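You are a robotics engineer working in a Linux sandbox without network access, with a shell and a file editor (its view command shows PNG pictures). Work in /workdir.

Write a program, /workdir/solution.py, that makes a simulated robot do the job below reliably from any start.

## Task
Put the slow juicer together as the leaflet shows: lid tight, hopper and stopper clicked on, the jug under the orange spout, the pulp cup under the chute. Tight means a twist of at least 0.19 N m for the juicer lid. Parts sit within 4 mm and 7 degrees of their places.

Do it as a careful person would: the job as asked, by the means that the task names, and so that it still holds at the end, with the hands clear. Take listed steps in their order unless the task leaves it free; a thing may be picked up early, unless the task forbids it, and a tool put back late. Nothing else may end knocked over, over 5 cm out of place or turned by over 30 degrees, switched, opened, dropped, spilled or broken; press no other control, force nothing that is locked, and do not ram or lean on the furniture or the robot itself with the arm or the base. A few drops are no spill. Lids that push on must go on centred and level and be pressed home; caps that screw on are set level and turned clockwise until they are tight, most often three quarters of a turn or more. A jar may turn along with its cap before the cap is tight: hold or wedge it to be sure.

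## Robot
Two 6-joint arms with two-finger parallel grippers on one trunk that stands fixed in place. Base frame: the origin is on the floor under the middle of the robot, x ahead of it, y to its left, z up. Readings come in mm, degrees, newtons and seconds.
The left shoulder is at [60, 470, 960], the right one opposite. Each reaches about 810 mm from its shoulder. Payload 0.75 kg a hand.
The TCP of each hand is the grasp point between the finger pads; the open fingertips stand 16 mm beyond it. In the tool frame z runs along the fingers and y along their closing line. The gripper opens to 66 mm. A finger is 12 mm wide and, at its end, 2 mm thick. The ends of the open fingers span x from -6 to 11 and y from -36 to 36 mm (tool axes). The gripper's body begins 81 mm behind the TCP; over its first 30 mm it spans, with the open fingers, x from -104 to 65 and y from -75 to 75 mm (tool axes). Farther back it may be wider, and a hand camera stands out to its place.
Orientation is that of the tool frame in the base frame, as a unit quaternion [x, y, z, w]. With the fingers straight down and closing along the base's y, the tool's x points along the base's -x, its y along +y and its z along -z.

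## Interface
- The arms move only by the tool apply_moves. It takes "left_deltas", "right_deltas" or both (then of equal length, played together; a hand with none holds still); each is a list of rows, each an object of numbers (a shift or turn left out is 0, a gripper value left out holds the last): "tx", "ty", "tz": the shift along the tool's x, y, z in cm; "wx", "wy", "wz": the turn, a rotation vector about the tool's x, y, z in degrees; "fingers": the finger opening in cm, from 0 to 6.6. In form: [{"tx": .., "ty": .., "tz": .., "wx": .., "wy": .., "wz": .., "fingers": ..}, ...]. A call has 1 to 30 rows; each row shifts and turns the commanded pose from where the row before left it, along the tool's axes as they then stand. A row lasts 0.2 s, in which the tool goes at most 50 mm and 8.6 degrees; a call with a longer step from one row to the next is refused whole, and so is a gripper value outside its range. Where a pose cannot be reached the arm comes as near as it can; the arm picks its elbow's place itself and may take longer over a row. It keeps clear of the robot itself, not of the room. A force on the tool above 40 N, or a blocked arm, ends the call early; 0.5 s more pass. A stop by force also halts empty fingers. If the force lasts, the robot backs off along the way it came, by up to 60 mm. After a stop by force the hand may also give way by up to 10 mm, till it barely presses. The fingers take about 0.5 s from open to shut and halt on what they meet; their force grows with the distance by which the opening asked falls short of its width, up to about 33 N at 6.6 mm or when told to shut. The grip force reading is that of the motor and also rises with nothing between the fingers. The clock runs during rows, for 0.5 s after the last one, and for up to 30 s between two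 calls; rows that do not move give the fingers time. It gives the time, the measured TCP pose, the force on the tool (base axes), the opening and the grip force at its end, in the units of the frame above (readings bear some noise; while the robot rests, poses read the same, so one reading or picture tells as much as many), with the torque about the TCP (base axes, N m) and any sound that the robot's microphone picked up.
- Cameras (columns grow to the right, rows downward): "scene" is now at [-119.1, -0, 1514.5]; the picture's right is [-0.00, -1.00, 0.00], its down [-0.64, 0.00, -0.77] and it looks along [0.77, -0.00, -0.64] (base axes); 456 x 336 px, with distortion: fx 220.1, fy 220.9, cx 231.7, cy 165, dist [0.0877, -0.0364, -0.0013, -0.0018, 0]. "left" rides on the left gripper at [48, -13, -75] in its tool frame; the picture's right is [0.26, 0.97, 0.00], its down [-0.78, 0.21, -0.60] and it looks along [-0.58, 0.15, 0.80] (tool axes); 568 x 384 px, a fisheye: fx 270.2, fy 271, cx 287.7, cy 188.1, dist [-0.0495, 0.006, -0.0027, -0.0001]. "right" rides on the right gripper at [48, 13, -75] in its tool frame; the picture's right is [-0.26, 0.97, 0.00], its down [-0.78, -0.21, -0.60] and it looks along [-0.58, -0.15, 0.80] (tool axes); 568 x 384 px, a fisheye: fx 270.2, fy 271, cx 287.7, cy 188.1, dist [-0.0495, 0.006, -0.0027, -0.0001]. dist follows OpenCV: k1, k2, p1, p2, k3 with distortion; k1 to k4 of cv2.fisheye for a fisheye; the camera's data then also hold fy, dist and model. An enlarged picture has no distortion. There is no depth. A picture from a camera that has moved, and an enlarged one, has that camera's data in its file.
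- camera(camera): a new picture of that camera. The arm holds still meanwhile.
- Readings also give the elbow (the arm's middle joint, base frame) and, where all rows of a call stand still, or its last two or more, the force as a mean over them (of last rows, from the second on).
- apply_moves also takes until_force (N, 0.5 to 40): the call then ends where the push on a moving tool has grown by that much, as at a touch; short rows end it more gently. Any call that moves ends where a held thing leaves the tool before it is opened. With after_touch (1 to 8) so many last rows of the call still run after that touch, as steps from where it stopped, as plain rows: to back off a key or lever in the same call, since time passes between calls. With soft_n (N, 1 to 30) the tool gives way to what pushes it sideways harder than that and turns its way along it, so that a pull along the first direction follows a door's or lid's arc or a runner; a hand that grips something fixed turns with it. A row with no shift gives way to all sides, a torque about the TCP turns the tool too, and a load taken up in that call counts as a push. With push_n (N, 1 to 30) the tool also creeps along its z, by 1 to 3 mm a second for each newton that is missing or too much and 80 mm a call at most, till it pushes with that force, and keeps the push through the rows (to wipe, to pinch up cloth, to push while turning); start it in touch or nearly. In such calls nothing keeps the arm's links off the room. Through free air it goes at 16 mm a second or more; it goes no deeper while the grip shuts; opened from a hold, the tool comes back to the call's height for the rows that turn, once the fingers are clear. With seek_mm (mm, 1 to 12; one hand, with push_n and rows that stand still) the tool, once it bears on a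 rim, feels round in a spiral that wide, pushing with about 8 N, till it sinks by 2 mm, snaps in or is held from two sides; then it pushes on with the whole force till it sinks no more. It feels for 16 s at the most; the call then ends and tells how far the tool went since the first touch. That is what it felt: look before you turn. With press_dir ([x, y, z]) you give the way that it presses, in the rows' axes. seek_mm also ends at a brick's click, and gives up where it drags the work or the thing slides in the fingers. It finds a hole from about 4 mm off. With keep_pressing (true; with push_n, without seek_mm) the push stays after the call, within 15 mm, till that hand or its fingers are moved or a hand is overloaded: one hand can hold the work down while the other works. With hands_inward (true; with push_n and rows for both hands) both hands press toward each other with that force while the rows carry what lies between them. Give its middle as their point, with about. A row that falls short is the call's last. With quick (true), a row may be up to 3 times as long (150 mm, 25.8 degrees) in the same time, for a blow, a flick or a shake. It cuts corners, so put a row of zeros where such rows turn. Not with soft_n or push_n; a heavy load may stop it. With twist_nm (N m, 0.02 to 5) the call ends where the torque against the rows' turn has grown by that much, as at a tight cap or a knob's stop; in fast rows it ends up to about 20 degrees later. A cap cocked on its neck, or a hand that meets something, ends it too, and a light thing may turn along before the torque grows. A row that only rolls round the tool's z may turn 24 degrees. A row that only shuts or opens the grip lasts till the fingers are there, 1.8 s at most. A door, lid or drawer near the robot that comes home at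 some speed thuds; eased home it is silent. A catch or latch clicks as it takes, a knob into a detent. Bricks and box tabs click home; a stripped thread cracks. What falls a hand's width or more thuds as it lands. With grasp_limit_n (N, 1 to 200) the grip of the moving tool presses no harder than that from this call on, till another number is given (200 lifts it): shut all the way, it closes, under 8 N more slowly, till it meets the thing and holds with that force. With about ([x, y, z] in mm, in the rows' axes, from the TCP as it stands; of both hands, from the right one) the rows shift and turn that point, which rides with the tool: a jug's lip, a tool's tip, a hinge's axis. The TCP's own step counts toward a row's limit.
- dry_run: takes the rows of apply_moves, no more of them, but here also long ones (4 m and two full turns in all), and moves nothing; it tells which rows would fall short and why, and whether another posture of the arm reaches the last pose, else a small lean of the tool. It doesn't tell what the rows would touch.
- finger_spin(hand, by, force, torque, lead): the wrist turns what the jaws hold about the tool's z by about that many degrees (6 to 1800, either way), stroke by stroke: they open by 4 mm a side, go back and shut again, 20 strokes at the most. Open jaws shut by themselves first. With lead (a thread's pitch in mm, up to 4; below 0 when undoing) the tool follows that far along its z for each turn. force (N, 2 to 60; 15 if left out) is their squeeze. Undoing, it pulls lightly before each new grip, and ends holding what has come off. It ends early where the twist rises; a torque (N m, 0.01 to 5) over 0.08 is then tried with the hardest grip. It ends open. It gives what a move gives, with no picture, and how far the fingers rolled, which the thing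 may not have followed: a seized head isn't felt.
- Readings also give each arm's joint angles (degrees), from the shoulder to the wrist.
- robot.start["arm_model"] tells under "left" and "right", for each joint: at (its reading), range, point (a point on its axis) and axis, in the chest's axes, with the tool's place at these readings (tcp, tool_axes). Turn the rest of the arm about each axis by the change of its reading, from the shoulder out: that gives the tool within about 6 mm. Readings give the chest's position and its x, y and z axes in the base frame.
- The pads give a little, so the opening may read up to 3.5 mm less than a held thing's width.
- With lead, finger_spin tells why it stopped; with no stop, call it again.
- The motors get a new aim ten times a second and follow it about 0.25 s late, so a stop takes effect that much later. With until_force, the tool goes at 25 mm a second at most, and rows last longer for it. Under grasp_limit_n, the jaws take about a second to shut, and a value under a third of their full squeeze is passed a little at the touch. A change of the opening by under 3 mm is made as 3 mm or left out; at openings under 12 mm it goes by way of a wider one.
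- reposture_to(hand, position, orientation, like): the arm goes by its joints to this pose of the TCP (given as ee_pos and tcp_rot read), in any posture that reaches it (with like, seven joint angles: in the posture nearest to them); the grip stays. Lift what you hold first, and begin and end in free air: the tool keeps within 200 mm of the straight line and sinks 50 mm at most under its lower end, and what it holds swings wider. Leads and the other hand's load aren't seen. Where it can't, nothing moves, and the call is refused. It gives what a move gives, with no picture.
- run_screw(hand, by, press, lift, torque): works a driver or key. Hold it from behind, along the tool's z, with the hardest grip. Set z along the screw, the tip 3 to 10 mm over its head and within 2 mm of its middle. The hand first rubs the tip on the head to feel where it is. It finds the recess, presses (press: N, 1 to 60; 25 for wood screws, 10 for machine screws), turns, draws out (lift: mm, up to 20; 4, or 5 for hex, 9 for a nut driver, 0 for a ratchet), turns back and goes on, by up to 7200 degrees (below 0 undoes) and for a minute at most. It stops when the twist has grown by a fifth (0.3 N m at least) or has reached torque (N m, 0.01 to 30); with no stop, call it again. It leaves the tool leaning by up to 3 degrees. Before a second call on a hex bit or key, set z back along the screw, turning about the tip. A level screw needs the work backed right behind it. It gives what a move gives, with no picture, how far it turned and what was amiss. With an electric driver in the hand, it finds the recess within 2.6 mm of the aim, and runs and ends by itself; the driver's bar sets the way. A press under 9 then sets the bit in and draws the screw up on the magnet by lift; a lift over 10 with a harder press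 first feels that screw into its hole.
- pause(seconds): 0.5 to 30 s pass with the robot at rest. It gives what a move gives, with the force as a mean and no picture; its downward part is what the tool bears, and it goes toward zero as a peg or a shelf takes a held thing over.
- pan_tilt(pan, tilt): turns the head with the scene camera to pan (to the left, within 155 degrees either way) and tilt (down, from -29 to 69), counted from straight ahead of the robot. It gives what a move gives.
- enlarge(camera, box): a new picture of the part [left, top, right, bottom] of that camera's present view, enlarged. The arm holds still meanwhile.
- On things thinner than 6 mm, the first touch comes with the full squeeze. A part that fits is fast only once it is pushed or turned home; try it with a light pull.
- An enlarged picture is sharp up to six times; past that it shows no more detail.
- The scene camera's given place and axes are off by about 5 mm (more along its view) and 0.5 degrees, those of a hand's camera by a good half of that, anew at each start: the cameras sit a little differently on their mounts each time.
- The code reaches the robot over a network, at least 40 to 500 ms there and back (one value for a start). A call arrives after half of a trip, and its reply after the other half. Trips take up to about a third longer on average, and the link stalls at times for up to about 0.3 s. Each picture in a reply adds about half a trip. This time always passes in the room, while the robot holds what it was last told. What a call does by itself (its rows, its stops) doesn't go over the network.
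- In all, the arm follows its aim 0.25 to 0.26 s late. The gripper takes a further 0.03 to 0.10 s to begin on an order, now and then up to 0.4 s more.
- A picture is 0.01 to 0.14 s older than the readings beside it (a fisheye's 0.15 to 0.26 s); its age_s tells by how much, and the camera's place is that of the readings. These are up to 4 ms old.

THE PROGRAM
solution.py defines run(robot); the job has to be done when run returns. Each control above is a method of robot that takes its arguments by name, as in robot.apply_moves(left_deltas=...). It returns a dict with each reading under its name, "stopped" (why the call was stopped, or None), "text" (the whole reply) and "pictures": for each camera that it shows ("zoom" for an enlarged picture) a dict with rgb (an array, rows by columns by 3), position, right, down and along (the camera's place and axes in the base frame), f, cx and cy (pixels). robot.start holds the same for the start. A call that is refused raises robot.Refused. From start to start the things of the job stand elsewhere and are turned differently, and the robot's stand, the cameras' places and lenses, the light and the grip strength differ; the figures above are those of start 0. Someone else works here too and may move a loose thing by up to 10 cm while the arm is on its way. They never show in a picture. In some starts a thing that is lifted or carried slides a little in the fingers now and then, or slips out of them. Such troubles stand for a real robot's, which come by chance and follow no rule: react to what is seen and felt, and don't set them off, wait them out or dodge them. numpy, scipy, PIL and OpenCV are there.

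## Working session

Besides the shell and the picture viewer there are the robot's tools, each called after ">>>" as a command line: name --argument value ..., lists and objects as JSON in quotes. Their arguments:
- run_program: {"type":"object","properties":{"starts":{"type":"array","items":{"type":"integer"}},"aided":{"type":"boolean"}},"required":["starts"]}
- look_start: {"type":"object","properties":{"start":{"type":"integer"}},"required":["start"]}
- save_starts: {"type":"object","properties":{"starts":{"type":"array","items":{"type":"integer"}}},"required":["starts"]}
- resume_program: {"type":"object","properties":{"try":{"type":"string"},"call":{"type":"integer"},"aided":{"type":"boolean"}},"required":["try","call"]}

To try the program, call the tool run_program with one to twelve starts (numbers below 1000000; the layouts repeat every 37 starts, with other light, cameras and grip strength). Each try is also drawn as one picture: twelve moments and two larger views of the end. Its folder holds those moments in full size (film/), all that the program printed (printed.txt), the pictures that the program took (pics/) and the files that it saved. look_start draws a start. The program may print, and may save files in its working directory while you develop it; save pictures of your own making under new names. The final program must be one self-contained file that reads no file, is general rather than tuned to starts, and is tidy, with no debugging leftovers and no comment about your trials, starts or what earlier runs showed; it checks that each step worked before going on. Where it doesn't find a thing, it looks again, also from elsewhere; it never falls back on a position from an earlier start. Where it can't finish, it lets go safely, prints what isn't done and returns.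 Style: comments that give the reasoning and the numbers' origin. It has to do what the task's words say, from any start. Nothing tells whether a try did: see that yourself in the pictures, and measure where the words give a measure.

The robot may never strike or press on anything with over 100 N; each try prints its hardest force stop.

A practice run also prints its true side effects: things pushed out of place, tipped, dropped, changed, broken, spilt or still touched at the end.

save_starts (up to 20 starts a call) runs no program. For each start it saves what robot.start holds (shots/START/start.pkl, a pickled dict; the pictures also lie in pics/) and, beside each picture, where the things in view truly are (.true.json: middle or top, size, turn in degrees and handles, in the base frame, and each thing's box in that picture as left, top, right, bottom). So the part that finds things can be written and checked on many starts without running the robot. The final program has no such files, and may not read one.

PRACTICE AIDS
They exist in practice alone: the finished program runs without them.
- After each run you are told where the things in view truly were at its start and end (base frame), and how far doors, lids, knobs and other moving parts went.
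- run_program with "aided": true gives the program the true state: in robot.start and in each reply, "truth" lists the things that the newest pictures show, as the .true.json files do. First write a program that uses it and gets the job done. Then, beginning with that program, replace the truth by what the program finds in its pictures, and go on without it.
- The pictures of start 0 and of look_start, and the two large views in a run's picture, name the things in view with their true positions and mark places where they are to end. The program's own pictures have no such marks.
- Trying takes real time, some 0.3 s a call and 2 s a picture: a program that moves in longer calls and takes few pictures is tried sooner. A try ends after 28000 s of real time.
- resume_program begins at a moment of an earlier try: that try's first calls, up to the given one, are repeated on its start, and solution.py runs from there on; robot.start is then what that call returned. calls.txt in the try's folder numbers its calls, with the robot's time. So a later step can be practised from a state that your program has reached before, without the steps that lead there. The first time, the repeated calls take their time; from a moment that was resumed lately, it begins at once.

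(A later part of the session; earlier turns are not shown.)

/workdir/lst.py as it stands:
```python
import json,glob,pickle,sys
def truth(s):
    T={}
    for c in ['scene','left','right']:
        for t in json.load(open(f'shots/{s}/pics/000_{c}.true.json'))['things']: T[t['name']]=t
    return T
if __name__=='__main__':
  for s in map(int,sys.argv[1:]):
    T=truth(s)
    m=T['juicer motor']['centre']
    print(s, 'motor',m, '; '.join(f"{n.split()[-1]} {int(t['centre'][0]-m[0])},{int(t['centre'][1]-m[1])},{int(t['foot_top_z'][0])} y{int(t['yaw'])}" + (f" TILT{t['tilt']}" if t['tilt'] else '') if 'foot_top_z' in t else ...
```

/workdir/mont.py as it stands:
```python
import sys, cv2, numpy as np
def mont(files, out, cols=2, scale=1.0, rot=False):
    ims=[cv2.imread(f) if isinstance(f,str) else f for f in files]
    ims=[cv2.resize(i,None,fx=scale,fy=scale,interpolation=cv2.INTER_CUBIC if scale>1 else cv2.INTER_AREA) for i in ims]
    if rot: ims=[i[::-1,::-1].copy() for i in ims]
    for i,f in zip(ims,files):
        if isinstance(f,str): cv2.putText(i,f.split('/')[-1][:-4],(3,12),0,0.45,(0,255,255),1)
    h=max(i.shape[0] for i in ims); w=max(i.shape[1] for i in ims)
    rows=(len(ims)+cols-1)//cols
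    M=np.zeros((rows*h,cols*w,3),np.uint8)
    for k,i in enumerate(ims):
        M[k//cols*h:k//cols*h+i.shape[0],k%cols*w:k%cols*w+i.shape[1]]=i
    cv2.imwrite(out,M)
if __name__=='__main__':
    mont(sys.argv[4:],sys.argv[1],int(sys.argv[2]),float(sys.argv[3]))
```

```bash
cd /workdir && cat src/d_eyes.py src/e_plan.py dbg.py
```

```text
from src.c_arm import *
# ----------------------------------------------------------------------------
# Looking: the believed edges of everything in view are drawn onto the picture's.
# ----------------------------------------------------------------------------

def visible_edges(view, shape, M, screens=(), spacing=4.5):
    """Points and across-directions (in the shape's frame) of the edges that the view should show of a shape at M."""
    eye, middle = view.pose[:3, 3], apply(M, shape.middle)
    local_eye, scale = apply(inv(M), eye), view.lens["f"] / max(norm(middle - eye), 60)
    none = np.zeros((0, 3)), np.zeros((0, 3))
    off_axis = np.arccos(np.clip(unit(middle - eye) @ view.pose[:3, 2], -1, 1))
    if off_axis - np.arcsin(min(1, shape.reach / norm(middle - eye))) > view.half_angle:
        return none
    X, N, outline, which = shape.edges(local_eye, np.clip(spacing / scale, 1, 9))
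    keep = np.nonzero(view.shows(view.project(apply(M, X))))[0]
    keep = keep[~shape.hides((X + 0.3 * N * outline[:, None])[keep], local_eye, which=which[keep])]
    for screen, S, grow in screens:
        if len(keep):
            keep = keep[~screen.hides(apply(inv(S) @ M, X[keep]), apply(inv(S), eye), grow)]
    return (X[keep], N[keep]) if len(keep) > 5 else none


def pixel_rates(view, X, about):
    """Pixels of the points X, and how a twist about a point moves them: (6, n, 2)."""
    uv = view.project(X)
    steps = [np.eye(3)[k] + 0 * X for k in range(3)] + [np.radians(np.cross(np.eye(3)[k], X - about)) for k in range(3)]
    return uv, np.array([view.project(X + step) - uv for step in steps])


class Eyes:
    def __init__(self, robot, belief, arms, things):
        self.robot, self.belief, self.arms, self.things = robot, belief, arms, things
        self.head = Body(belief, "scene")
        self.dice = np.random.default_rng(0)

    def aim_head(self, tilt):
        self.robot.pan_tilt(pan=0, tilt=tilt)
        self.wide = View(self.robot.camera(camera="scene")["pictures"]["scene"])
        self.head.put(self.wide.pose, six(9, 0.6))

    def zoom(self, point, field):
        """An enlarged picture by the scene camera, about `field` mm wide round a point."""
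        wide = self.wide
        uv = wide.project(point)
        width = np.clip(field * wide.lens["f"] / apply(inv(wide.pose), point)[2], wide.size[0] / 6, wide.size[0] / 2)
        half = wide.size * width / wide.size[0] / 2
        uv = np.clip(uv, half, wide.size - half)
        reply = self.robot.enlarge(camera="scene", box=[float(b) for b in (*(uv - half), *(uv + half))])
        return self.mounted(View(reply["pictures"]["zoom"]), self.head, wide.pose)

    def hand_view(self, arm):
        view = View(self.robot.camera(camera=arm.side)["pictures"][arm.side])
        return self.mounted(view, arm.camera, view.pose)

    @staticmethod
    def mounted(view, camera, given):
        view.camera, view.on_camera = camera, inv(given) @ view.pose
        view.follow()
        return view

    def screens(self, view, but=None):
        """All that may hide something in this view, each with the margin that its edges are given."""
        out = [(b.shape, b.pose, -0.4 if b.name == "board" else 1.5) for b in self.things.values() if b.known and b is not but]
        for arm in self.arms:
            out += [(f.shape, f.pose, 1.5) for f in arm.fingers.values() if f is not but]
            if view.camera is not arm.camera:
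                out += [(HAND, arm.pose, 3), (arm.limbs(), np.eye(4), 5)]
        return out

    def sights(self, views):
        out = []
        for view in views:
            view.follow()
            fingers = [f for arm in self.arms if view.camera in (arm.camera, self.head) for f in arm.fingers.values()]
            for body in fingers + [b for b in self.things.values() if b.known]:
                # Only the wedge of a finger is modelled closely enough to measure by.
                X, N = visible_edges(view, body.shape, body.pose, self.screens(view, body))
                keep = X[:, 2] > -30 if body.name == "finger" else slice(None)
                if len(X[keep]):
                    out.append((view, body, X[keep], N[keep]))
        return out

    def home_in(self, view, sights):
        """Tries guesses drawn from the belief, so that the fine fit starts within a few pixels of the edges."""
        belief, mine = self.belief, [s for s in sights if s[0] is view]
        firm = [s for s in mine if not s[1].parent and np.diag(belief.cov)[s[1].slot][:3].max() < 12 ** 2
                and np.diag(belief.cov)[s[1].slot][3:5].max() < 1]
        fingers = [[s for s in mine if s[1] in arm.fingers.values()] for arm in self.arms]
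        for group in fingers + [firm] + [[s] for s in mine if s[1].name != "finger"]:
            if not group or sum(len(s[2]) for s in group) < 25:
                continue
            lead = max(group, key=lambda s: len(s[2]))[1]
            about = apply(lead.pose, lead.shape.middle)
            rows = carry(-about) @ (lead.motion() - view.camera.motion())
            value, axes = np.linalg.eigh(rows @ belief.cov @ rows.T)
            spread, centre = axes * np.sqrt(np.maximum(value, 0)), np.zeros(6)
            view.follow()
            X = np.vstack([apply(b.pose, X) for _, b, X, _ in group])
            N = np.vstack([N @ b.pose[:3, :3].T for _, b, _, N in group])
            X, N = X[::len(X) // 350 + 1], N[::len(X) // 350 + 1]
            uv, d, _ = view.across(X, N)
            sd = np.median(norm(np.einsum("knc,nc,kj->nj", pixel_rates(view, X, about)[1], d, spread)))
            if sd < 2.5:
                continue
            for count, share in ((int(min(6000, 60 * sd ** 2)), 1.25), (600, 0.3), (300, 0.1)):
                twist = spread @ centre
                moved = about + twist[:3] + (X - about) @ rot(twist[3:]).T
                uv, rates = pixel_rates(view, moved, about + twist[:3])
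                draws = np.vstack([np.zeros(6), share * self.dice.standard_normal((count, 6))])
                shifts = ((draws @ spread.T) @ rates.reshape(6, -1)).reshape(len(draws), -1, 2)
                score = view.agreement(uv + shifts, d, 4 if sd * share > 4 else 2)
                centre = centre + draws[np.argmax(score - 0.004 * norm(centre + draws) ** 2)]
            belief.tell(rows, spread @ centre, six(0.7, 0.3))

    def register(self, *views):
        """Updates the belief by these pictures. Tells, for each thing they should show, how many edge points it had."""
        belief = self.belief
        prior, cov = belief.x.copy(), belief.cov.copy()
        sights = self.sights(views)
        for view in views:
            self.home_in(view, sights)
        belief.cov, doubted = cov, set()
        for reach in (8, 6, 5, 4, 3, 3, 2.5):
            if reach in (8, 4):
                sights = self.sights(views)
            H, g, hits = np.zeros(cov.shape), np.zeros(len(cov)), {}
            for view, body, X, N in sights:
                view.follow()
                M = body.pose
                about = apply(M, X.mean(0))
                info, pull, hit = edge_pull(view, apply(M, X), N @ M[:3, :3].T, about, reach)
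                hits.setdefault(body, []).append(hit)
                if body not in doubted:
                    # However many points agree, the shapes and the lens are only this good.
                    slop = six(1.5, 0.3) if body.name == "board" else six(0.15, 0.15)
                    damp = np.linalg.inv(np.eye(6) + info @ np.diag(slop ** 2))
                    rows = carry(-about) @ (body.motion() - view.camera.motion())
                    H, g = H + rows.T @ damp @ info @ rows, g + rows.T @ damp @ pull
            hits = {body: np.concatenate(h) for body, h in hits.items()}
            if reach <= 4:
                doubted = {body for body, h in hits.items() if h.mean() < FAINT}
            inverse = np.linalg.inv(np.eye(len(cov)) + H @ cov)
            belief.x = prior + cov @ inverse @ (g + H @ (belief.x - prior))
        belief.cov = (cov @ inverse + (cov @ inverse).T) / 2
        for body, h in hits.items():
            body.support = h.mean()
        return {body: len(h) for body, h in hits.items()}


FAINT = 0.25  # a thing with fewer of its edges confirmed is not where it is believed to be


def edge_pull(view, X, N, about, reach):
    """Normal equations for the twist about a point that lays these edges on the picture's, and which are met."""
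    miss, scale, sure = view.match(X, N, reach)
    weight = sure / (1 + (miss * scale / (0.35 * reach)) ** 2) ** 2 / ((0.7 / scale) ** 2 + 0.2 ** 2) / 3
    J = np.c_[N, np.radians(np.cross(X - about, N))]
    return J.T @ (J * weight[:, None]), J.T @ (weight * miss), sure * (np.abs(miss) < 0.3 + 1 / scale)
from src.d_eyes import *
# ----------------------------------------------------------------------------
# Planning: clearance, ways through the air, and how to take and set down a part.
# ----------------------------------------------------------------------------

PAD = np.array([2.0, 0, 10])  # the middle of the fingers' contact, in the tool frame
TURNS = np.arange(0, 360, 15)


def hand_points(opening):
    return np.vstack([HAND.skin(14)] + [FINGERS[s].skin(5) + (0, s * opening / 2, 0) for s in FINGERS])


def strain(q):
    """How awkward a posture is: a stretched elbow jerks, and joints near their ends leave no room to correct."""
    over = np.maximum(np.array([-140, -50, 50, -40, 35, -140]) - q, 0) + np.maximum(q - [140, 65, 140, 40, 105, 140], 0)
    return np.sum((over / [15, 10, 16, 45, 15, 18]) ** 2, -1) + (q[..., 3] / 70) ** 2


@dataclass
class Transfer:
    """One way to take a part and set it down."""

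    arm: Arm
    grasp: np.ndarray   # the tool in the part's frame
    goal: np.ndarray    # the part's pose at the end
    drop: float         # how far above that it is let go
    cost: float


class Planner:
    def __init__(self, arms, things):
        self.arms, self.things = arms, things

    def obstacles(self, arm, skip=()):
        out = [(b.shape, b.pose) for b in self.things.values() if b.known and b.parent is not arm and b.name not in skip]
        for other in self.arms:
            if other is not arm:
                out += [(HAND, other.pose), (other.limbs(), np.eye(4))] + [(f.shape, f.pose) for f in other.fingers.values()]
        return out + [(LEAFLET, self.things["board"].pose)]

    def room(self, P, obstacles, most=40):
        """The least distance of each set of points (sets, n, 3) from the table and the obstacles, up to `most`."""
        least = np.minimum(P[..., 2] - self.things["board"].pose[2, 3], most)
        for shape, M in obstacles:
            Q = apply(inv(M), P.reshape(-1, 3)).reshape(P.shape)
            near = np.all((Q > shape.box[0] - most) & (Q < shape.box[1] + most), -1)
            if near.any():
                least[near] = np.minimum(least[near], shape.dist(Q[near]))
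        return least.min(-1)

    def clearance(self, arm, q, points, obstacles):
        """The same for the forearm and for points that ride on the tool, at each of a stack of readings."""
        frames = arm.frames(q)
        forearm = apply(frames[2], np.linspace(0, arm.links[1], 8)[:, None] * UP)
        return np.minimum(self.room(apply(arm.true(q), points), obstacles), self.room(forearm, obstacles, 85) - 45)

    def route(self, arm, goal):
        """A way to the readings `goal`: up, across and down, as low as keeps 25 mm from everything."""
        points, obstacles = hand_points(arm.opening)[::2], self.obstacles(arm)
        if arm.held:
            points = np.vstack([points, apply(arm.held.relative, arm.held.shape.skin(9))])
        ends = self.clearance(arm, np.array([arm.q, goal]), points, obstacles)

        def raised(q, mm):
            H = arm.true(q)
            straight, fine = arm.reading_for(shifted(H, mm * UP))
            swing = np.degrees(mm / max(norm(H[:2, 3] - arm.shoulder[:2]), 250))
            return straight if fine and straight[2] > 30 else np.clip(q + [0, -swing, 0, 0, swing, 0], arm.LOW, arm.HIGH)

        best, lifts = None, (0, 30, 60, 100, 150, 210)
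        for a, b in sorted(itertools.product(lifts, lifts), key=sum):
            if best and best[0] < 0.25 * (a + b):
                break
            corners = [arm.q, raised(arm.q, a / 2), raised(arm.q, a), raised(goal, b), raised(goal, b / 2), goal]
            q = np.vstack([np.linspace(u, v, int(stride(arm.tool(u), arm.tool(v)) / 18) + 2)[1:]
                           for u, v in zip(corners, corners[1:])])
            place = arm.tool(np.vstack([arm.q, q]))[:, :3, 3]
            gone = np.cumsum(norm(np.diff(place, axis=0)))
            wanted = np.minimum(np.minimum(ends[0] + 0.2 * gone, ends[1] + 0.2 * (gone[-1] - gone)), 25)
            free = self.clearance(arm, q, points, obstacles)
            cost = 0.25 * (a + b) + 12 * np.maximum(wanted - free, 0).max()
            if np.all(free > 0.5 * wanted - 2) and (best is None or cost < best[0]):
                best = cost, corners[1:]
        if best is None:
            raise Trouble(f"no free way for the {arm.side} hand")
        return best[1]

    @staticmethod
    def holds(part):
        """Tool poses in the part's frame (variant, turn round its axis), and what speaks against each variant.

        The fingers close across the wall or the axis; the hand may pitch about that line. Pitched forward, its
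        camera looks in under the part and the arm reaches farther.
        """
        pitches = np.arange(-70, 71, 10) if part.radius else np.arange(-100, 101, 10)
        variants = [(side, pitch) for side in ((1, -1) if part.radius else (1,)) for pitch in pitches]
        poses = [pose(p=(0, side * part.radius, part.height)) @ hinge(0, -side * part.taper) @ hinge(1, 180 - pitch)
                 @ pose(p=-PAD) for side, pitch in variants]
        return spin(TURNS) @ np.array(poses)[:, None], np.array([((pitch - 20) / 30) ** 2 for _, pitch in variants])

    @staticmethod
    def way_in(M):
        """A standing or leaning part is come at along its axis, a lying one from above."""
        return M[:3, 2] if lean(M) < 40 else UP

    def transfer(self, arm, name, start, goal, seated):
        """The best way for this arm to bring a part from the pose start to the pose goal, or None.

        A round part may be turned freely on the way, and so may any that is not to be seated.
        """
        part, shape = PARTS[name], SHAPES[name]
        holds, awkward = self.holds(part)
        lead, others = part.lead if seated else 0, self.obstacles(arm, skip=[name])
        rises = (np.array([0, 12, 30, 55]), np.array([0, lead / 3, lead * 2 / 3, lead + 15]))
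        readings, costs = [], []
        for M, rise in zip((start, goal), rises):
            q, fine = arm.reading_for(np.array([shifted(M @ holds, r * self.way_in(M)) for r in rise]))
            readings.append(q)
            costs.append(np.where(fine.all(0), (strain(q[0]) + strain(q[-1])) / 2, np.inf))
        steps = np.arange(len(TURNS))
        turned = wrap(TURNS[None] - TURNS[:, None], part.period or 1)
        fixed = (seated and part.period) or lean(goal) > 40
        keyed = np.where(turned == 0, 0, np.inf) if fixed and part.period else np.zeros(turned.shape)
        total = awkward[:, None, None] + costs[0][:, :, None] + costs[1][:, None, :] + keyed
        total += (np.abs(readings[0][0][:, :, None, 5] - readings[1][0][:, None, :, 5]) / 150) ** 2
        taking, leaving = hand_points(min(part.width + 24, 66)), hand_points(part.width + 10)
        fingers_off = hand_points(part.width + 24)

        @functools.cache
        def tightness(end, variant, turn):
            """The cost of want of room at one end, and the height at which the part is let go."""
            q, hold = readings[end][:, variant, turn], holds[variant, turn]
            if shape.dist(apply(hold, fingers_off)).min() < 2:
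                return np.inf, 0
            for drop in np.arange(0, (part.drop if end and seated else 0) + 1, 2.0):
                if drop:
                    q = np.vstack([arm.reading_for(shifted(goal @ hold, drop * UP))[0], q[2:]])[[0, -2, -1]]
                free = self.clearance(arm, q, leaving if end else taking, others).min()
                if free > 1.5:
                    return (max(10 - free, 0) / 4) ** 2 * (drop == 0) + drop / 4, drop
            return np.inf, 0

        best = None
        for k in np.argsort(total, axis=None):
            variant, a, b = np.unravel_index(k, total.shape)
            cost = total[variant, a, b]
            if cost >= (best.cost if best else 1e3):
                break
            if np.isfinite(tightness(0, variant, a)[0]):
                cost += tightness(0, variant, a)[0] + tightness(1, variant, b)[0]
                if cost < (best.cost if best else 1e3):
                    best = Transfer(arm, holds[variant, a], goal @ spin(TURNS[b] - TURNS[a]), tightness(1, variant, b)[1], cost)
        return best
from src.d_eyes import *
import pickle,time
from mont import mont
np.set_printoptions(precision=2,suppress=True,linewidth=200)
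def truepose(t):
    n=t['name'].split()[-1]
    M=pose(rot([0,0,t['yaw']+90]),t['centre'])
    M=M@pose(p=(*dict(jug=(16,0),bowl=(0,6)).get(n,(0,0)),0)); M[2,3]=t['foot_top_z'][0]
    return M
def truths(T): return {t['name'].split()[-1]:t for t in T or [] if 'foot_top_z' in t}
def overlay(eyes,view,scale=1.5,flip=None,gamma=0.75):
    rgb=(255*(view.lens['rgb']/255.)**gamma).astype(np.uint8)
    im=cv2.resize(np.ascontiguousarray(rgb[:,:,::-1]),None,fx=scale,fy=scale,interpolation=cv2.INTER_CUBIC)
    for v,b,X,N in eyes.sights([view]):
        M=b.pose; X=apply(M,X); hit=edge_pull(view,X,N@M[:3,:3].T,X[0],2.5)[2]
        for (u,w),h in zip((view.project(X)+0.5)*scale-0.5,hit):
            cv2.circle(im,(int(round(u*16)),int(round(w*16))),15,(0,255,0) if h>0.3 else (0,0,255),-1,cv2.LINE_AA,4)
    return im[::-1,::-1].copy() if (view.camera.name!='scene' if flip is None else flip) else im
```

View /workdir/start0/pics/000_scene.png

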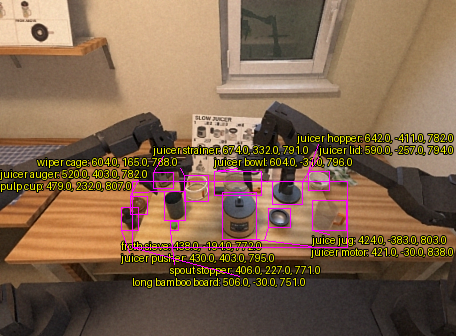

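```bash
cd /workdir && python3 lst.py 0 1 5 6; cat tmp/replay.py; cat tmp/plan.py; cat dev.py; ls runs; ls runs/007_start1 | head; ls tmp | head -100
```

```text
0 motor [421.0, -30.0, 838.0] auger 99,433,745 y-9; board 85,0,745 y-90; bowl 183,-1,757 y-90; cage 183,195,757 y-90; cup 58,262,757 y95; hopper 221,-381,757 y-13; jug 3,-353,757 y-24; lid 169,-227,757 y-166; pusher 9,433,745 y2; sieve 17,-164,757 y168; stopper -15,257,757 y-106; strainer 253,362,757 y53
1 motor [421.0, 120.0, 838.0] auger 65,370,757 y32; board 85,0,745 y-90; bowl 183,-1,757 y-90; cage 183,195,757 y-90; cup -30,330,757 y-90; hopper 148,-378,757 y144; jug -1,-388,757 y-113; lid 183,-215,757 y-90; pusher -19,246,757 y73; sieve 3,-171,757 y87; stopper -45,413,745 y28; strainer 183,335,757 y-90
5 motor [471.0, 70.0, 838.0] auger 72,235,757 y-178; board 85,0,745 y-90; bowl 183,-1,757 y-90; cage 183,195,757 y-90; cup 67,339,757 y167; hopper 131,-442,745 y130; jug -16,-371,757 y125; lid 183,-215,757 y-90; pusher -55,333,757 y-87; sieve -70,-171,757 y-133; stopper -46,412,745 y-159; strainer 205,375,757 y35
6 motor [371.0, 120.0, 838.0] auger 61,260,757 y82; bowl 183,-1,757 y-90; cage 183,195,757 y-90; cup -53,263,757 y129; hopper 155,-383,757 y52; jug 10,-373,757 y30; lid 183,-215,757 y-90; pusher -37,425,745 y-26; sieve -43,-165,757 y47; stopper 87,386,757 y-174; strainer 239,361,757 y-19; {'name': 'green towel', 'centre': [711.0, -418.0, 766.0], 'corners': [[610.0, -401.0, 767.0], [698.0, -523.0, 754.0], [810.0, -460.0, 759.0], [749.0, -342.0, 747.0]], 'top_z': 811.0, 'own_corners': [[751.0, -507.0, 746.0], [676.0, -505.0, 749.0], [621.0, -476.0, 748.0], [749.0, -342.0, 747.0]], 'lies_open': 0.21, 'box': [314, 167, 416, 262]}
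import sys; sys.path.insert(0,'/workdir')
from dbg import *
D=pickle.load(open(f'/workdir/runs/{sys.argv[1]}/log.pkl','rb'))
class R: pass
r=R(); r.start=D['start']; B=Belief(); arms={h:Arm(r,h,B) for h in ('left','right')}
things={n:Body(B,n,s) for n,s in SHAPES.items()}; E=Eyes(r,B,list(arms.values()),things)
T=truths(r.start['truth'])
for n,b in things.items(): b.put(truepose(T[n]),[.5,.5,.1,.1,.1,.3] if n=='motor' else [2,2,.1,.1,.1,2])
ims=[]; scene=[]
for i,l in enumerate(D['log']):
    for a in arms.values():
        q=a.q; a.read(l['r'])
        if np.abs(a.q-q).max()>0.2:
            keep=.95*np.exp(-np.abs(a.q-q).max()/40); B.loosen(a.play,a.PLAY*np.sqrt(1-keep**2),keep)
    v=View(l['pic'])
    if l['cam']=='scene':
        if l['box'] is None: E.wide=v; E.head.put(v.pose,six(9,.6)); continue
        if not E.head.known: continue
        v=E.mounted(v,E.head,E.wide.pose)
    elif l['box'] is None: v=E.mounted(v,arms[l['cam']].camera,v.pose)
    else: continue
    t=time.time(); c0=v.camera.pose; seen=E.register(v); t=time.time()-t
    print(i,l['cam'],l['tag'],'%.2fs'%t,gap(c0,v.camera.pose).round(1),' '.join('%s:%d:%.2f'%(b.name[:4],n,b.support) for b,n in seen.items()))
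    ims.append(overlay(E,v,1.0)); cv2.imwrite(f'/workdir/tmp/r{i}.png',ims[-1])
for h,a in arms.items(): print(h,B.x[a.offset],B.x[a.stand],B.x[a.camera.slot])
print(B.x[E.head.slot]); print({n:gap(truepose(T[n]),b.pose)[:2].round(1).tolist() for n,b in things.items()})
import sys; sys.path.insert(0,'/workdir')
from dbg import *
from src.e_plan import *
import lst
class R: pass
for s in map(int,sys.argv[1:]):
    r=R(); r.start=pickle.load(open(f'/workdir/shots/{s}/start.pkl','rb')); B=Belief(); arms=[Arm(r,h,B) for h in ('left','right')]
    things={n:Body(B,n,sh) for n,sh in SHAPES.items()}; T=truths(lst.truth(s).values())
    for n in T:
        if n in things: things[n].put(truepose(T[n]),six(0,0))
    things['board'].put(things['motor'].pose@pose(p=(85,0,-12)),six(0,0))
    for a in arms: a.q=a.angles(pose(p=(250,560*np.sign(a.shoulder[1]),1080))@hinge(1,170))[0]
    P=Planner(arms,things); print(s,things['motor'].pose[:2,3])
    for n,p in PARTS.items():
        t0=time.time(); goal=things[p.base].pose@pose(p=p.seat); out=''
        for a in arms:
            t=P.transfer(a,n,things[n].pose,goal,True)
            if t:
                q0=a.reading_for(things[n].pose@t.grasp)[0]; q1=a.reading_for(t.goal@t.grasp)[0]
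                out+=' %s c%.1f drop%d pitch %d %s %s'%(a.side[0],t.cost,t.drop,np.degrees(np.arctan2(t.grasp[2,0]*-1,-t.grasp[2,2])),q0.round().astype(int),q1.round().astype(int))
        print('  %-9s%.1fs'%(n,time.time()-t0),out); things[n].put(goal,six(0,0))
import numpy as np, pickle, time, cv2
from scipy.spatial.transform import Rotation as Rot
def T(R=np.eye(3),p=(0,0,0)):
    M=np.eye(4); M[:3,:3]=R; M[:3,3]=p; return M
def inv(M):
    return T(M[:3,:3].T,-M[:3,:3].T@M[:3,3])
def rv(v): return Rot.from_rotvec(v,degrees=True).as_matrix()
def tool(p,az,tilt,roll=0):
    "fingers lean by tilt from straight down toward azimuth az"
    R=rv([0,0,az])@rv([0,-tilt,0])@np.diag([-1.,1,-1])@rv([0,0,roll])
    return T(R,p)
def pose(r,h): return T(Rot.from_quat(r[h+'_tcp_rot']).as_matrix(),r[h+'_ee_pos'])
class Kin:
    def __init__(s,start,h):
        m=start['arm_model'][h]; k=[0,1,3,4,5,6]
        s.at=np.array(m['at'])[k]; s.rng=np.array(m['range'])[k]
        s.pt=np.array(m['point'])[k]+start['chest position']; s.ax=np.array(m['axis'])[k]; s.ax/=np.linalg.norm(s.ax,axis=1)[:,None]
        s.T0=T(Rot.from_matrix(np.array(m['tool_axes']).T).as_matrix(),np.array(m['tcp'])+start['chest position'])
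    def fk(s,q,jac=False):
        M=np.eye(4); J=[]
        for i in range(6):
            J.append((M[:3,:3]@s.ax[i],M[:3,:3]@s.pt[i]+M[:3,3]))
            R=rv(s.ax[i]*(q[i]-s.at[i])); M=M@T(R,s.pt[i]-R@s.pt[i])
        M=M@s.T0
        if not jac: return M
        return M,np.array([np.r_[np.cross(a,M[:3,3]-p)*np.pi/180,a] for a,p in J]).T
    def ik(s,G,q):
        q=np.array(q,float)
        for i in range(60):
            M,J=s.fk(q,True)
            e=np.r_[G[:3,3]-M[:3,3],Rot.from_matrix(G[:3,:3]@M[:3,:3].T).as_rotvec(degrees=True)]
            if np.abs(e).max()<0.01: break
            W=np.array([1,1,1,3,3,3.])
            A=J*W[:,None]; d=np.linalg.solve(A.T@A+0.01*np.eye(6),A.T@(e*W))
            q+=d*min(1,15/np.abs(d).max())
        return q,np.abs(e).max()
def joints(r,h): return np.array(r[h+'_joint angles'])[[0,1,3,4,5,6]]
def row(A,B,f=None):
    D=inv(A)@B; w=Rot.from_matrix(D[:3,:3]).as_rotvec(degrees=True)
    d=dict(tx=D[0,3]/10,ty=D[1,3]/10,tz=D[2,3]/10,wx=w[0],wy=w[1],wz=w[2])
    d={k:float(v) for k,v in d.items()}
    if f is not None: d['fingers']=f/10
    return d
def interp(A,B,mm=40,deg=7):
    w=Rot.from_matrix(A[:3,:3].T@B[:3,:3]).as_rotvec(degrees=True); d=B[:3,3]-A[:3,3]
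    n=int(max(1,np.ceil(np.linalg.norm(d)/mm),np.ceil(np.linalg.norm(w)/deg)))
    return [T(A[:3,:3]@rv(w*k/n),A[:3,3]+d*k/n) for k in range(1,n+1)]
class Dev:
    def __init__(s,robot):
        s.robot=robot; s.r=robot.start; s.cmd={h:pose(s.r,h) for h in ('left','right')}; s.log=[]; s.n=0
    def go(s,h,*Gs,mm=40,deg=7,f=None,**kw):
        P=[s.cmd[h]]
        for G in Gs: P+=interp(P[-1],G,mm,deg)
        rows=[row(a,b,f) for a,b in zip(P,P[1:])]
        for i in range(0,len(rows),30):
            s.r=s.robot.apply_moves(**{h+'_deltas':rows[i:i+30]},**kw)
            if s.r['stopped']:
                print('STOP',s.r['stopped']); s.cmd[h]=pose(s.r,h); return s.r
        s.cmd[h]=P[-1]
        extra=[l for l in s.r['text'].split('\n') if not l.startswith(('t:','left_','right_','chest','head','left joints','right joints'))]
        if extra: print('TEXT',extra)
        return s.r
    def grip(s,h,f,**kw):
        s.r=s.robot.apply_moves(**{h+'_deltas':[{'fingers':f/10}]},**kw); return s.r
    def snap(s,cam,box=None,tag=''):
        r=s.robot.camera(camera=cam) if box is None else s.robot.enlarge(camera=cam,box=[float(b) for b in box])
        p=list(r['pictures'].values())[0]
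        s.log.append(dict(cam=cam,box=box,tag=tag,pic=p,r={k:v for k,v in s.r.items() if k!='pictures'},truth=r.get('truth'),cmd=dict(s.cmd)))
        return p
    def save(s): pickle.dump(dict(start=s.robot.start,log=s.log),open('log.pkl','wb'))
def project(p,X):
    "distorted projection into a plain picture"
    X=np.atleast_2d(X)-p['position']; c=X@np.array([p['right'],p['down'],p['along']]).T
    fy=p.get('fy',p['f'])
    if p.get('model')=='fisheye':
        r=np.hypot(c[:,0],c[:,1]); th=np.arctan2(r,c[:,2]); k=p['dist']
        d=th*(1+k[0]*th**2+k[1]*th**4+k[2]*th**6+k[3]*th**8)/np.maximum(r,1e-9)
        return np.c_[p['f']*d*c[:,0]+p['cx'],fy*d*c[:,1]+p['cy']]
    x,y=c[:,0]/c[:,2],c[:,1]/c[:,2]
    if 'dist' in p:
        k1,k2,p1,p2,k3=p['dist']; r2=x*x+y*y; d=1+k1*r2+k2*r2**2+k3*r2**3
        x,y=x*d+2*p1*x*y+p2*(r2+2*x*x),y*d+p1*(r2+2*y*y)+2*p2*x*y
    return np.c_[p['f']*x+p['cx'],fy*y+p['cy']]
def handcam(start,h):
    p=start['pictures'][h]
    C=T(np.array([p['right'],p['down'],p['along']]).T,p['position'])
    return inv(pose(start,h))@C
def predict(start,r,h):
    C=pose(r,h)@handcam(start,h); p=dict(start['pictures'][h])
    p.update(position=C[:3,3],right=C[:3,0],down=C[:3,1],along=C[:3,2]); return p
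def gojoint(D,h,K,qs,**kw):
    q0,_=K.ik(D.cmd[h],joints(D.r,h)); P=[]
    for q in qs:
        n=int(np.ceil(np.abs(q-q0).max()/3))+1
        path=[K.fk(q0+(q-q0)*k/n) for k in range(1,n+1)]
        last=P[-1] if P else D.cmd[h]; prev=None
        for G in path:
            if prev is not None and len(interp(last,G,45,8))>1: P.append(prev); last=prev
            prev=G
        P.append(prev); q0=q
    return D.go(h,*P,mm=46,deg=8.2,**kw)
def solve(K,h,G):
    s=1 if h=='left' else -1
    w=G[:3,3]-200*G[:3,2]; a=np.degrees(np.arctan2(w[1]-470*s,w[0]-60))
    az=np.degrees(np.arctan2(-G[0,1],G[1,1]))
    q,e=K.ik(G,[-s*a,15,70,0,60,-s*((a-az+180)%360-180)])
    ok=e<0.05 and np.all(q>K.rng[:,0]+5) and np.all(q<K.rng[:,1]-5) and q[2]>18 and q[4]>12
    return q if ok else None
001_start0
003_start1
004_start1
005_start1
006_start0
007_start0
007_start1
008_start0
008_start1
calls.txt
film
film.png
log.pkl
pics
printed.txt
solution.py
a.png
b.png
ba0.pkl
ba1.pkl
ba2.pkl
c.png
d.png
grip.py
plan.py
r1.png
r10.png
r100.png
r101.png
r102.png
r104.png
r106.png
r108.png
r11.png
r110.png
r112.png
r114.png
r116.png
r118.png
r12.png
r120.png
r122.png
r124.png
r126.png
r128.png
r13.png
r130.png
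r132.png
r134.png
r136.png
r138.png
r140.png
r142.png
r144.png
r146.png
r148.png
r15.png
r150.png
r152.png
r154.png
r156.png
r17.png
r19.png
r2.png
r21.png
r23.png
r25.png
r27.png
r29.png
r3.png
r31.png
r33.png
r35.png
r37.png
r39.png
r4.png
r41.png
r43.png
r45.png
r47.png
r49.png
r5.png
r51.png
r53.png
r55.png
r57.png
r59.png
r6.png
r61.png
r63.png
r65.png
r67.png
r69.png
r7.png
r71.png
r73.png
r75.png
r77.png
r79.png
r8.png
r81.png
r82.png
r83.png
r84.png
r85.png
r86.png
r87.png
r88.png
r89.png
r9.png
r90.png
r91.png
r92.png
r93.png
r94.png
r95.png
```

```bash
cd /workdir && ls pics | head -30; ls runs/003_start1/pics runs/004_start1/pics runs/005_start1/pics | head -120; cat mont.py; cat lst.py
```

```text
runs/003_start1/pics:
000_left.json
000_left.png
000_right.json
000_right.png
000_scene.json
000_scene.png

runs/004_start1/pics:
000_left.json
000_left.png
000_right.json
000_right.png
000_scene.json
000_scene.png
036_left.json
036_left.png
037_scene.json
037_scene.png
038_zoom.json
038_zoom.png
039_zoom.json
039_zoom.png

runs/005_start1/pics:
000_left.json
000_left.png
000_right.json
000_right.png
000_scene.json
000_scene.png
002_scene.json
002_scene.png
003_zoom.json
003_zoom.png
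004_zoom.json
004_zoom.png
005_zoom.json
005_zoom.png
006_zoom.json
006_zoom.png
007_zoom.json
007_zoom.png
008_zoom.json
008_zoom.png
009_zoom.json
009_zoom.png
010_zoom.json
010_zoom.png
011_zoom.json
011_zoom.png
012_zoom.json
012_zoom.png
013_zoom.json
013_zoom.png
014_zoom.json
014_zoom.png
015_zoom.json
015_zoom.png
016_zoom.json
016_zoom.png
017_zoom.json
017_zoom.png
018_zoom.json
018_zoom.png
020_zoom.json
020_zoom.png
022_left.json
022_left.png
023_zoom.json
023_zoom.png
024_zoom.json
024_zoom.png
025_zoom.json
025_zoom.png
026_zoom.json
026_zoom.png
029_zoom.json
029_zoom.png
032_zoom.json
032_zoom.png
034_zoom.json
034_zoom.png
036_zoom.json
036_zoom.png
039_zoom.json
039_zoom.png
042_zoom.json
042_zoom.png
import sys, cv2, numpy as np
def mont(files, out, cols=2, scale=1.0, rot=False):
    ims=[cv2.imread(f) if isinstance(f,str) else f for f in files]
    ims=[cv2.resize(i,None,fx=scale,fy=scale,interpolation=cv2.INTER_CUBIC if scale>1 else cv2.INTER_AREA) for i in ims]
    if rot: ims=[i[::-1,::-1].copy() for i in ims]
    for i,f in zip(ims,files):
        if isinstance(f,str): cv2.putText(i,f.split('/')[-1][:-4],(3,12),0,0.45,(0,255,255),1)
    h=max(i.shape[0] for i in ims); w=max(i.shape[1] for i in ims)
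    rows=(len(ims)+cols-1)//cols
    M=np.zeros((rows*h,cols*w,3),np.uint8)
    for k,i in enumerate(ims):
        M[k//cols*h:k//cols*h+i.shape[0],k%cols*w:k%cols*w+i.shape[1]]=i
    cv2.imwrite(out,M)
if __name__=='__main__':
    mont(sys.argv[4:],sys.argv[1],int(sys.argv[2]),float(sys.argv[3]))
import json,glob,pickle,sys
def truth(s):
    T={}
    for c in ['scene','left','right']:
        for t in json.load(open(f'shots/{s}/pics/000_{c}.true.json'))['things']: T[t['name']]=t
    return T
if __name__=='__main__':
  for s in map(int,sys.argv[1:]):
    T=truth(s)
    m=T['juicer motor']['centre']
    print(s, 'motor',m, '; '.join(f"{n.split()[-1]} {int(t['centre'][0]-m[0])},{int(t['centre'][1]-m[1])},{int(t['foot_top_z'][0])} y{int(t['yaw'])}" + (f" TILT{t['tilt']}" if t['tilt'] else '') if 'foot_top_z' in t else str(t) for n,t in sorted(T.items(), key=lambda x:x[0].split()[-1]) if 'motor' not in n))
```

View /workdir/runs/007_start1/film.png

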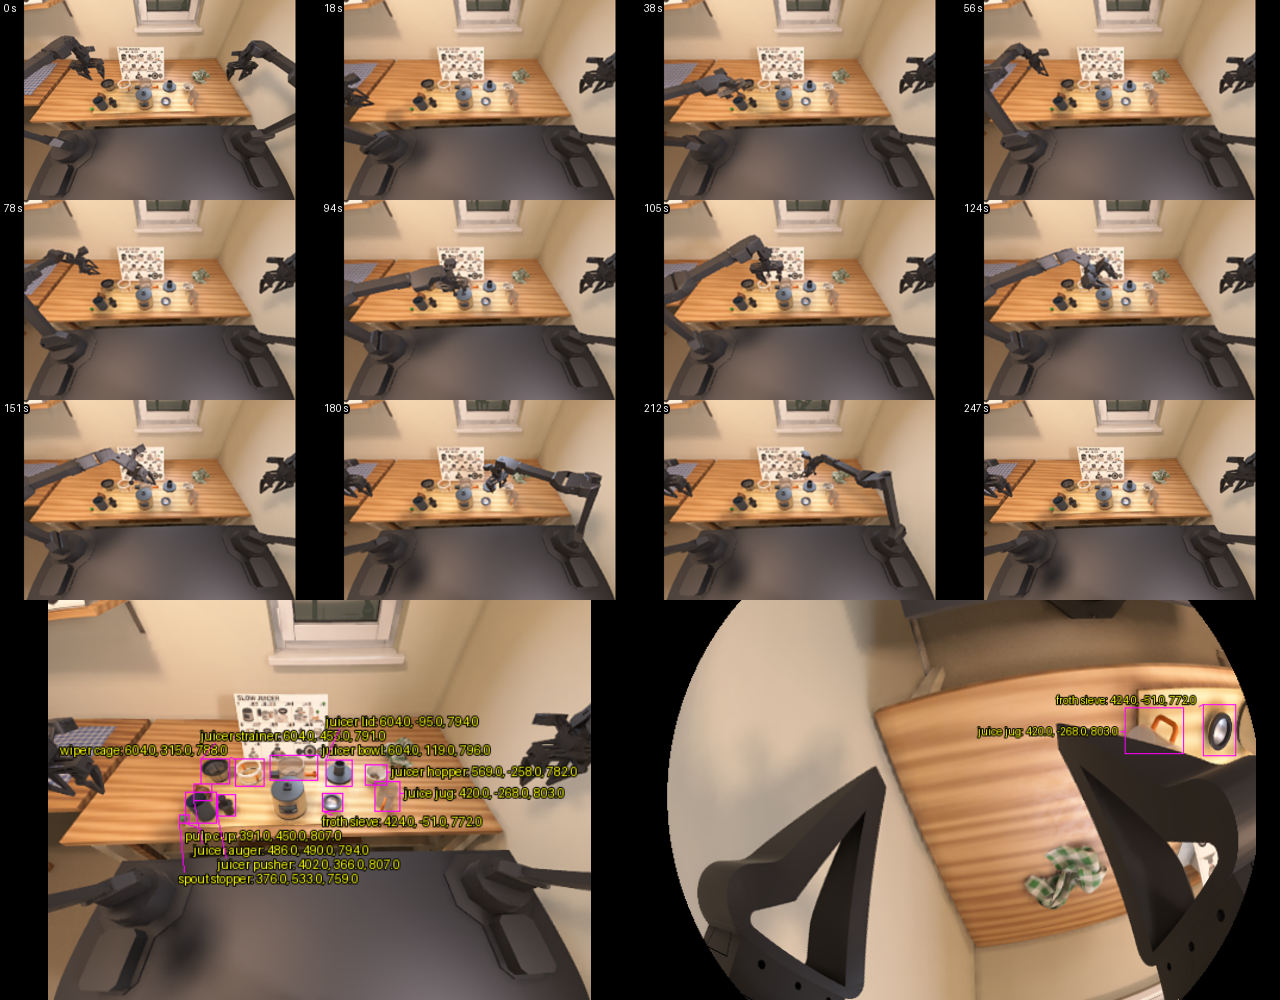

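```bash
cd /workdir && ls runs/006_start0/pics | grep png | tr '\n' ' '; python3 mont.py tmp/a.png 3 0.75 runs/005_start1/pics/02{3,4,5,6,9}_zoom.png runs/005_start1/pics/032_zoom.png
```

```text
000_left.png 000_right.png 000_scene.png 004_scene.png 005_zoom.png 006_zoom.png 007_zoom.png 008_zoom.png 009_zoom.png 010_zoom.png 011_zoom.png 012_zoom.png 013_zoom.png 014_zoom.png 015_zoom.png 016_zoom.png 019_left.png 020_zoom.png 022_left.png 023_zoom.png 026_left.png 027_zoom.png 029_left.png 030_zoom.png 033_left.png 034_zoom.png 036_left.png 037_zoom.png 040_left.png 041_zoom.png 043_left.png 044_zoom.png 047_left.png 048_zoom.png 050_left.png 051_zoom.png 054_left.png 055_zoom.png 057_left.png 058_zoom.png 061_left.png 062_zoom.png 064_left.png 065_zoom.png 067_left.png 068_zoom.png 070_left.png 071_zoom.png 073_left.png 074_zoom.png 077_left.png 078_zoom.png 080_left.png 081_zoom.png 083_left.png 084_zoom.png 086_left.png 087_zoom.png 089_left.png 090_zoom.png 093_left.png 094_zoom.png 096_left.png 097_zoom.png 100_right.png 101_zoom.png 104_right.png 105_zoom.png 108_right.png 109_zoom.png 111_right.png 112_zoom.png 115_right.png 116_zoom.png 118_right.png 119_zoom.png 122_right.png 123_zoom.png 125_right.png 126_zoom.png 129_right.png 130_zoom.png 132_right.png 133_zoom.png 136_right.png 137_zoom.png 139_right.png 140_zoom.png 143_right.png 144_zoom.png 146_right.png 147_zoom.png 149_right.png 150_zoom.png 153_right.png 154_zoom.png 156_right.png 157_zoom.png 159_right.png 160_zoom.png 164_right.png 165_zoom.png 166_zoom.png 167_zoom.png 168_zoom.png 169_zoom.png 170_zoom.png 
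```

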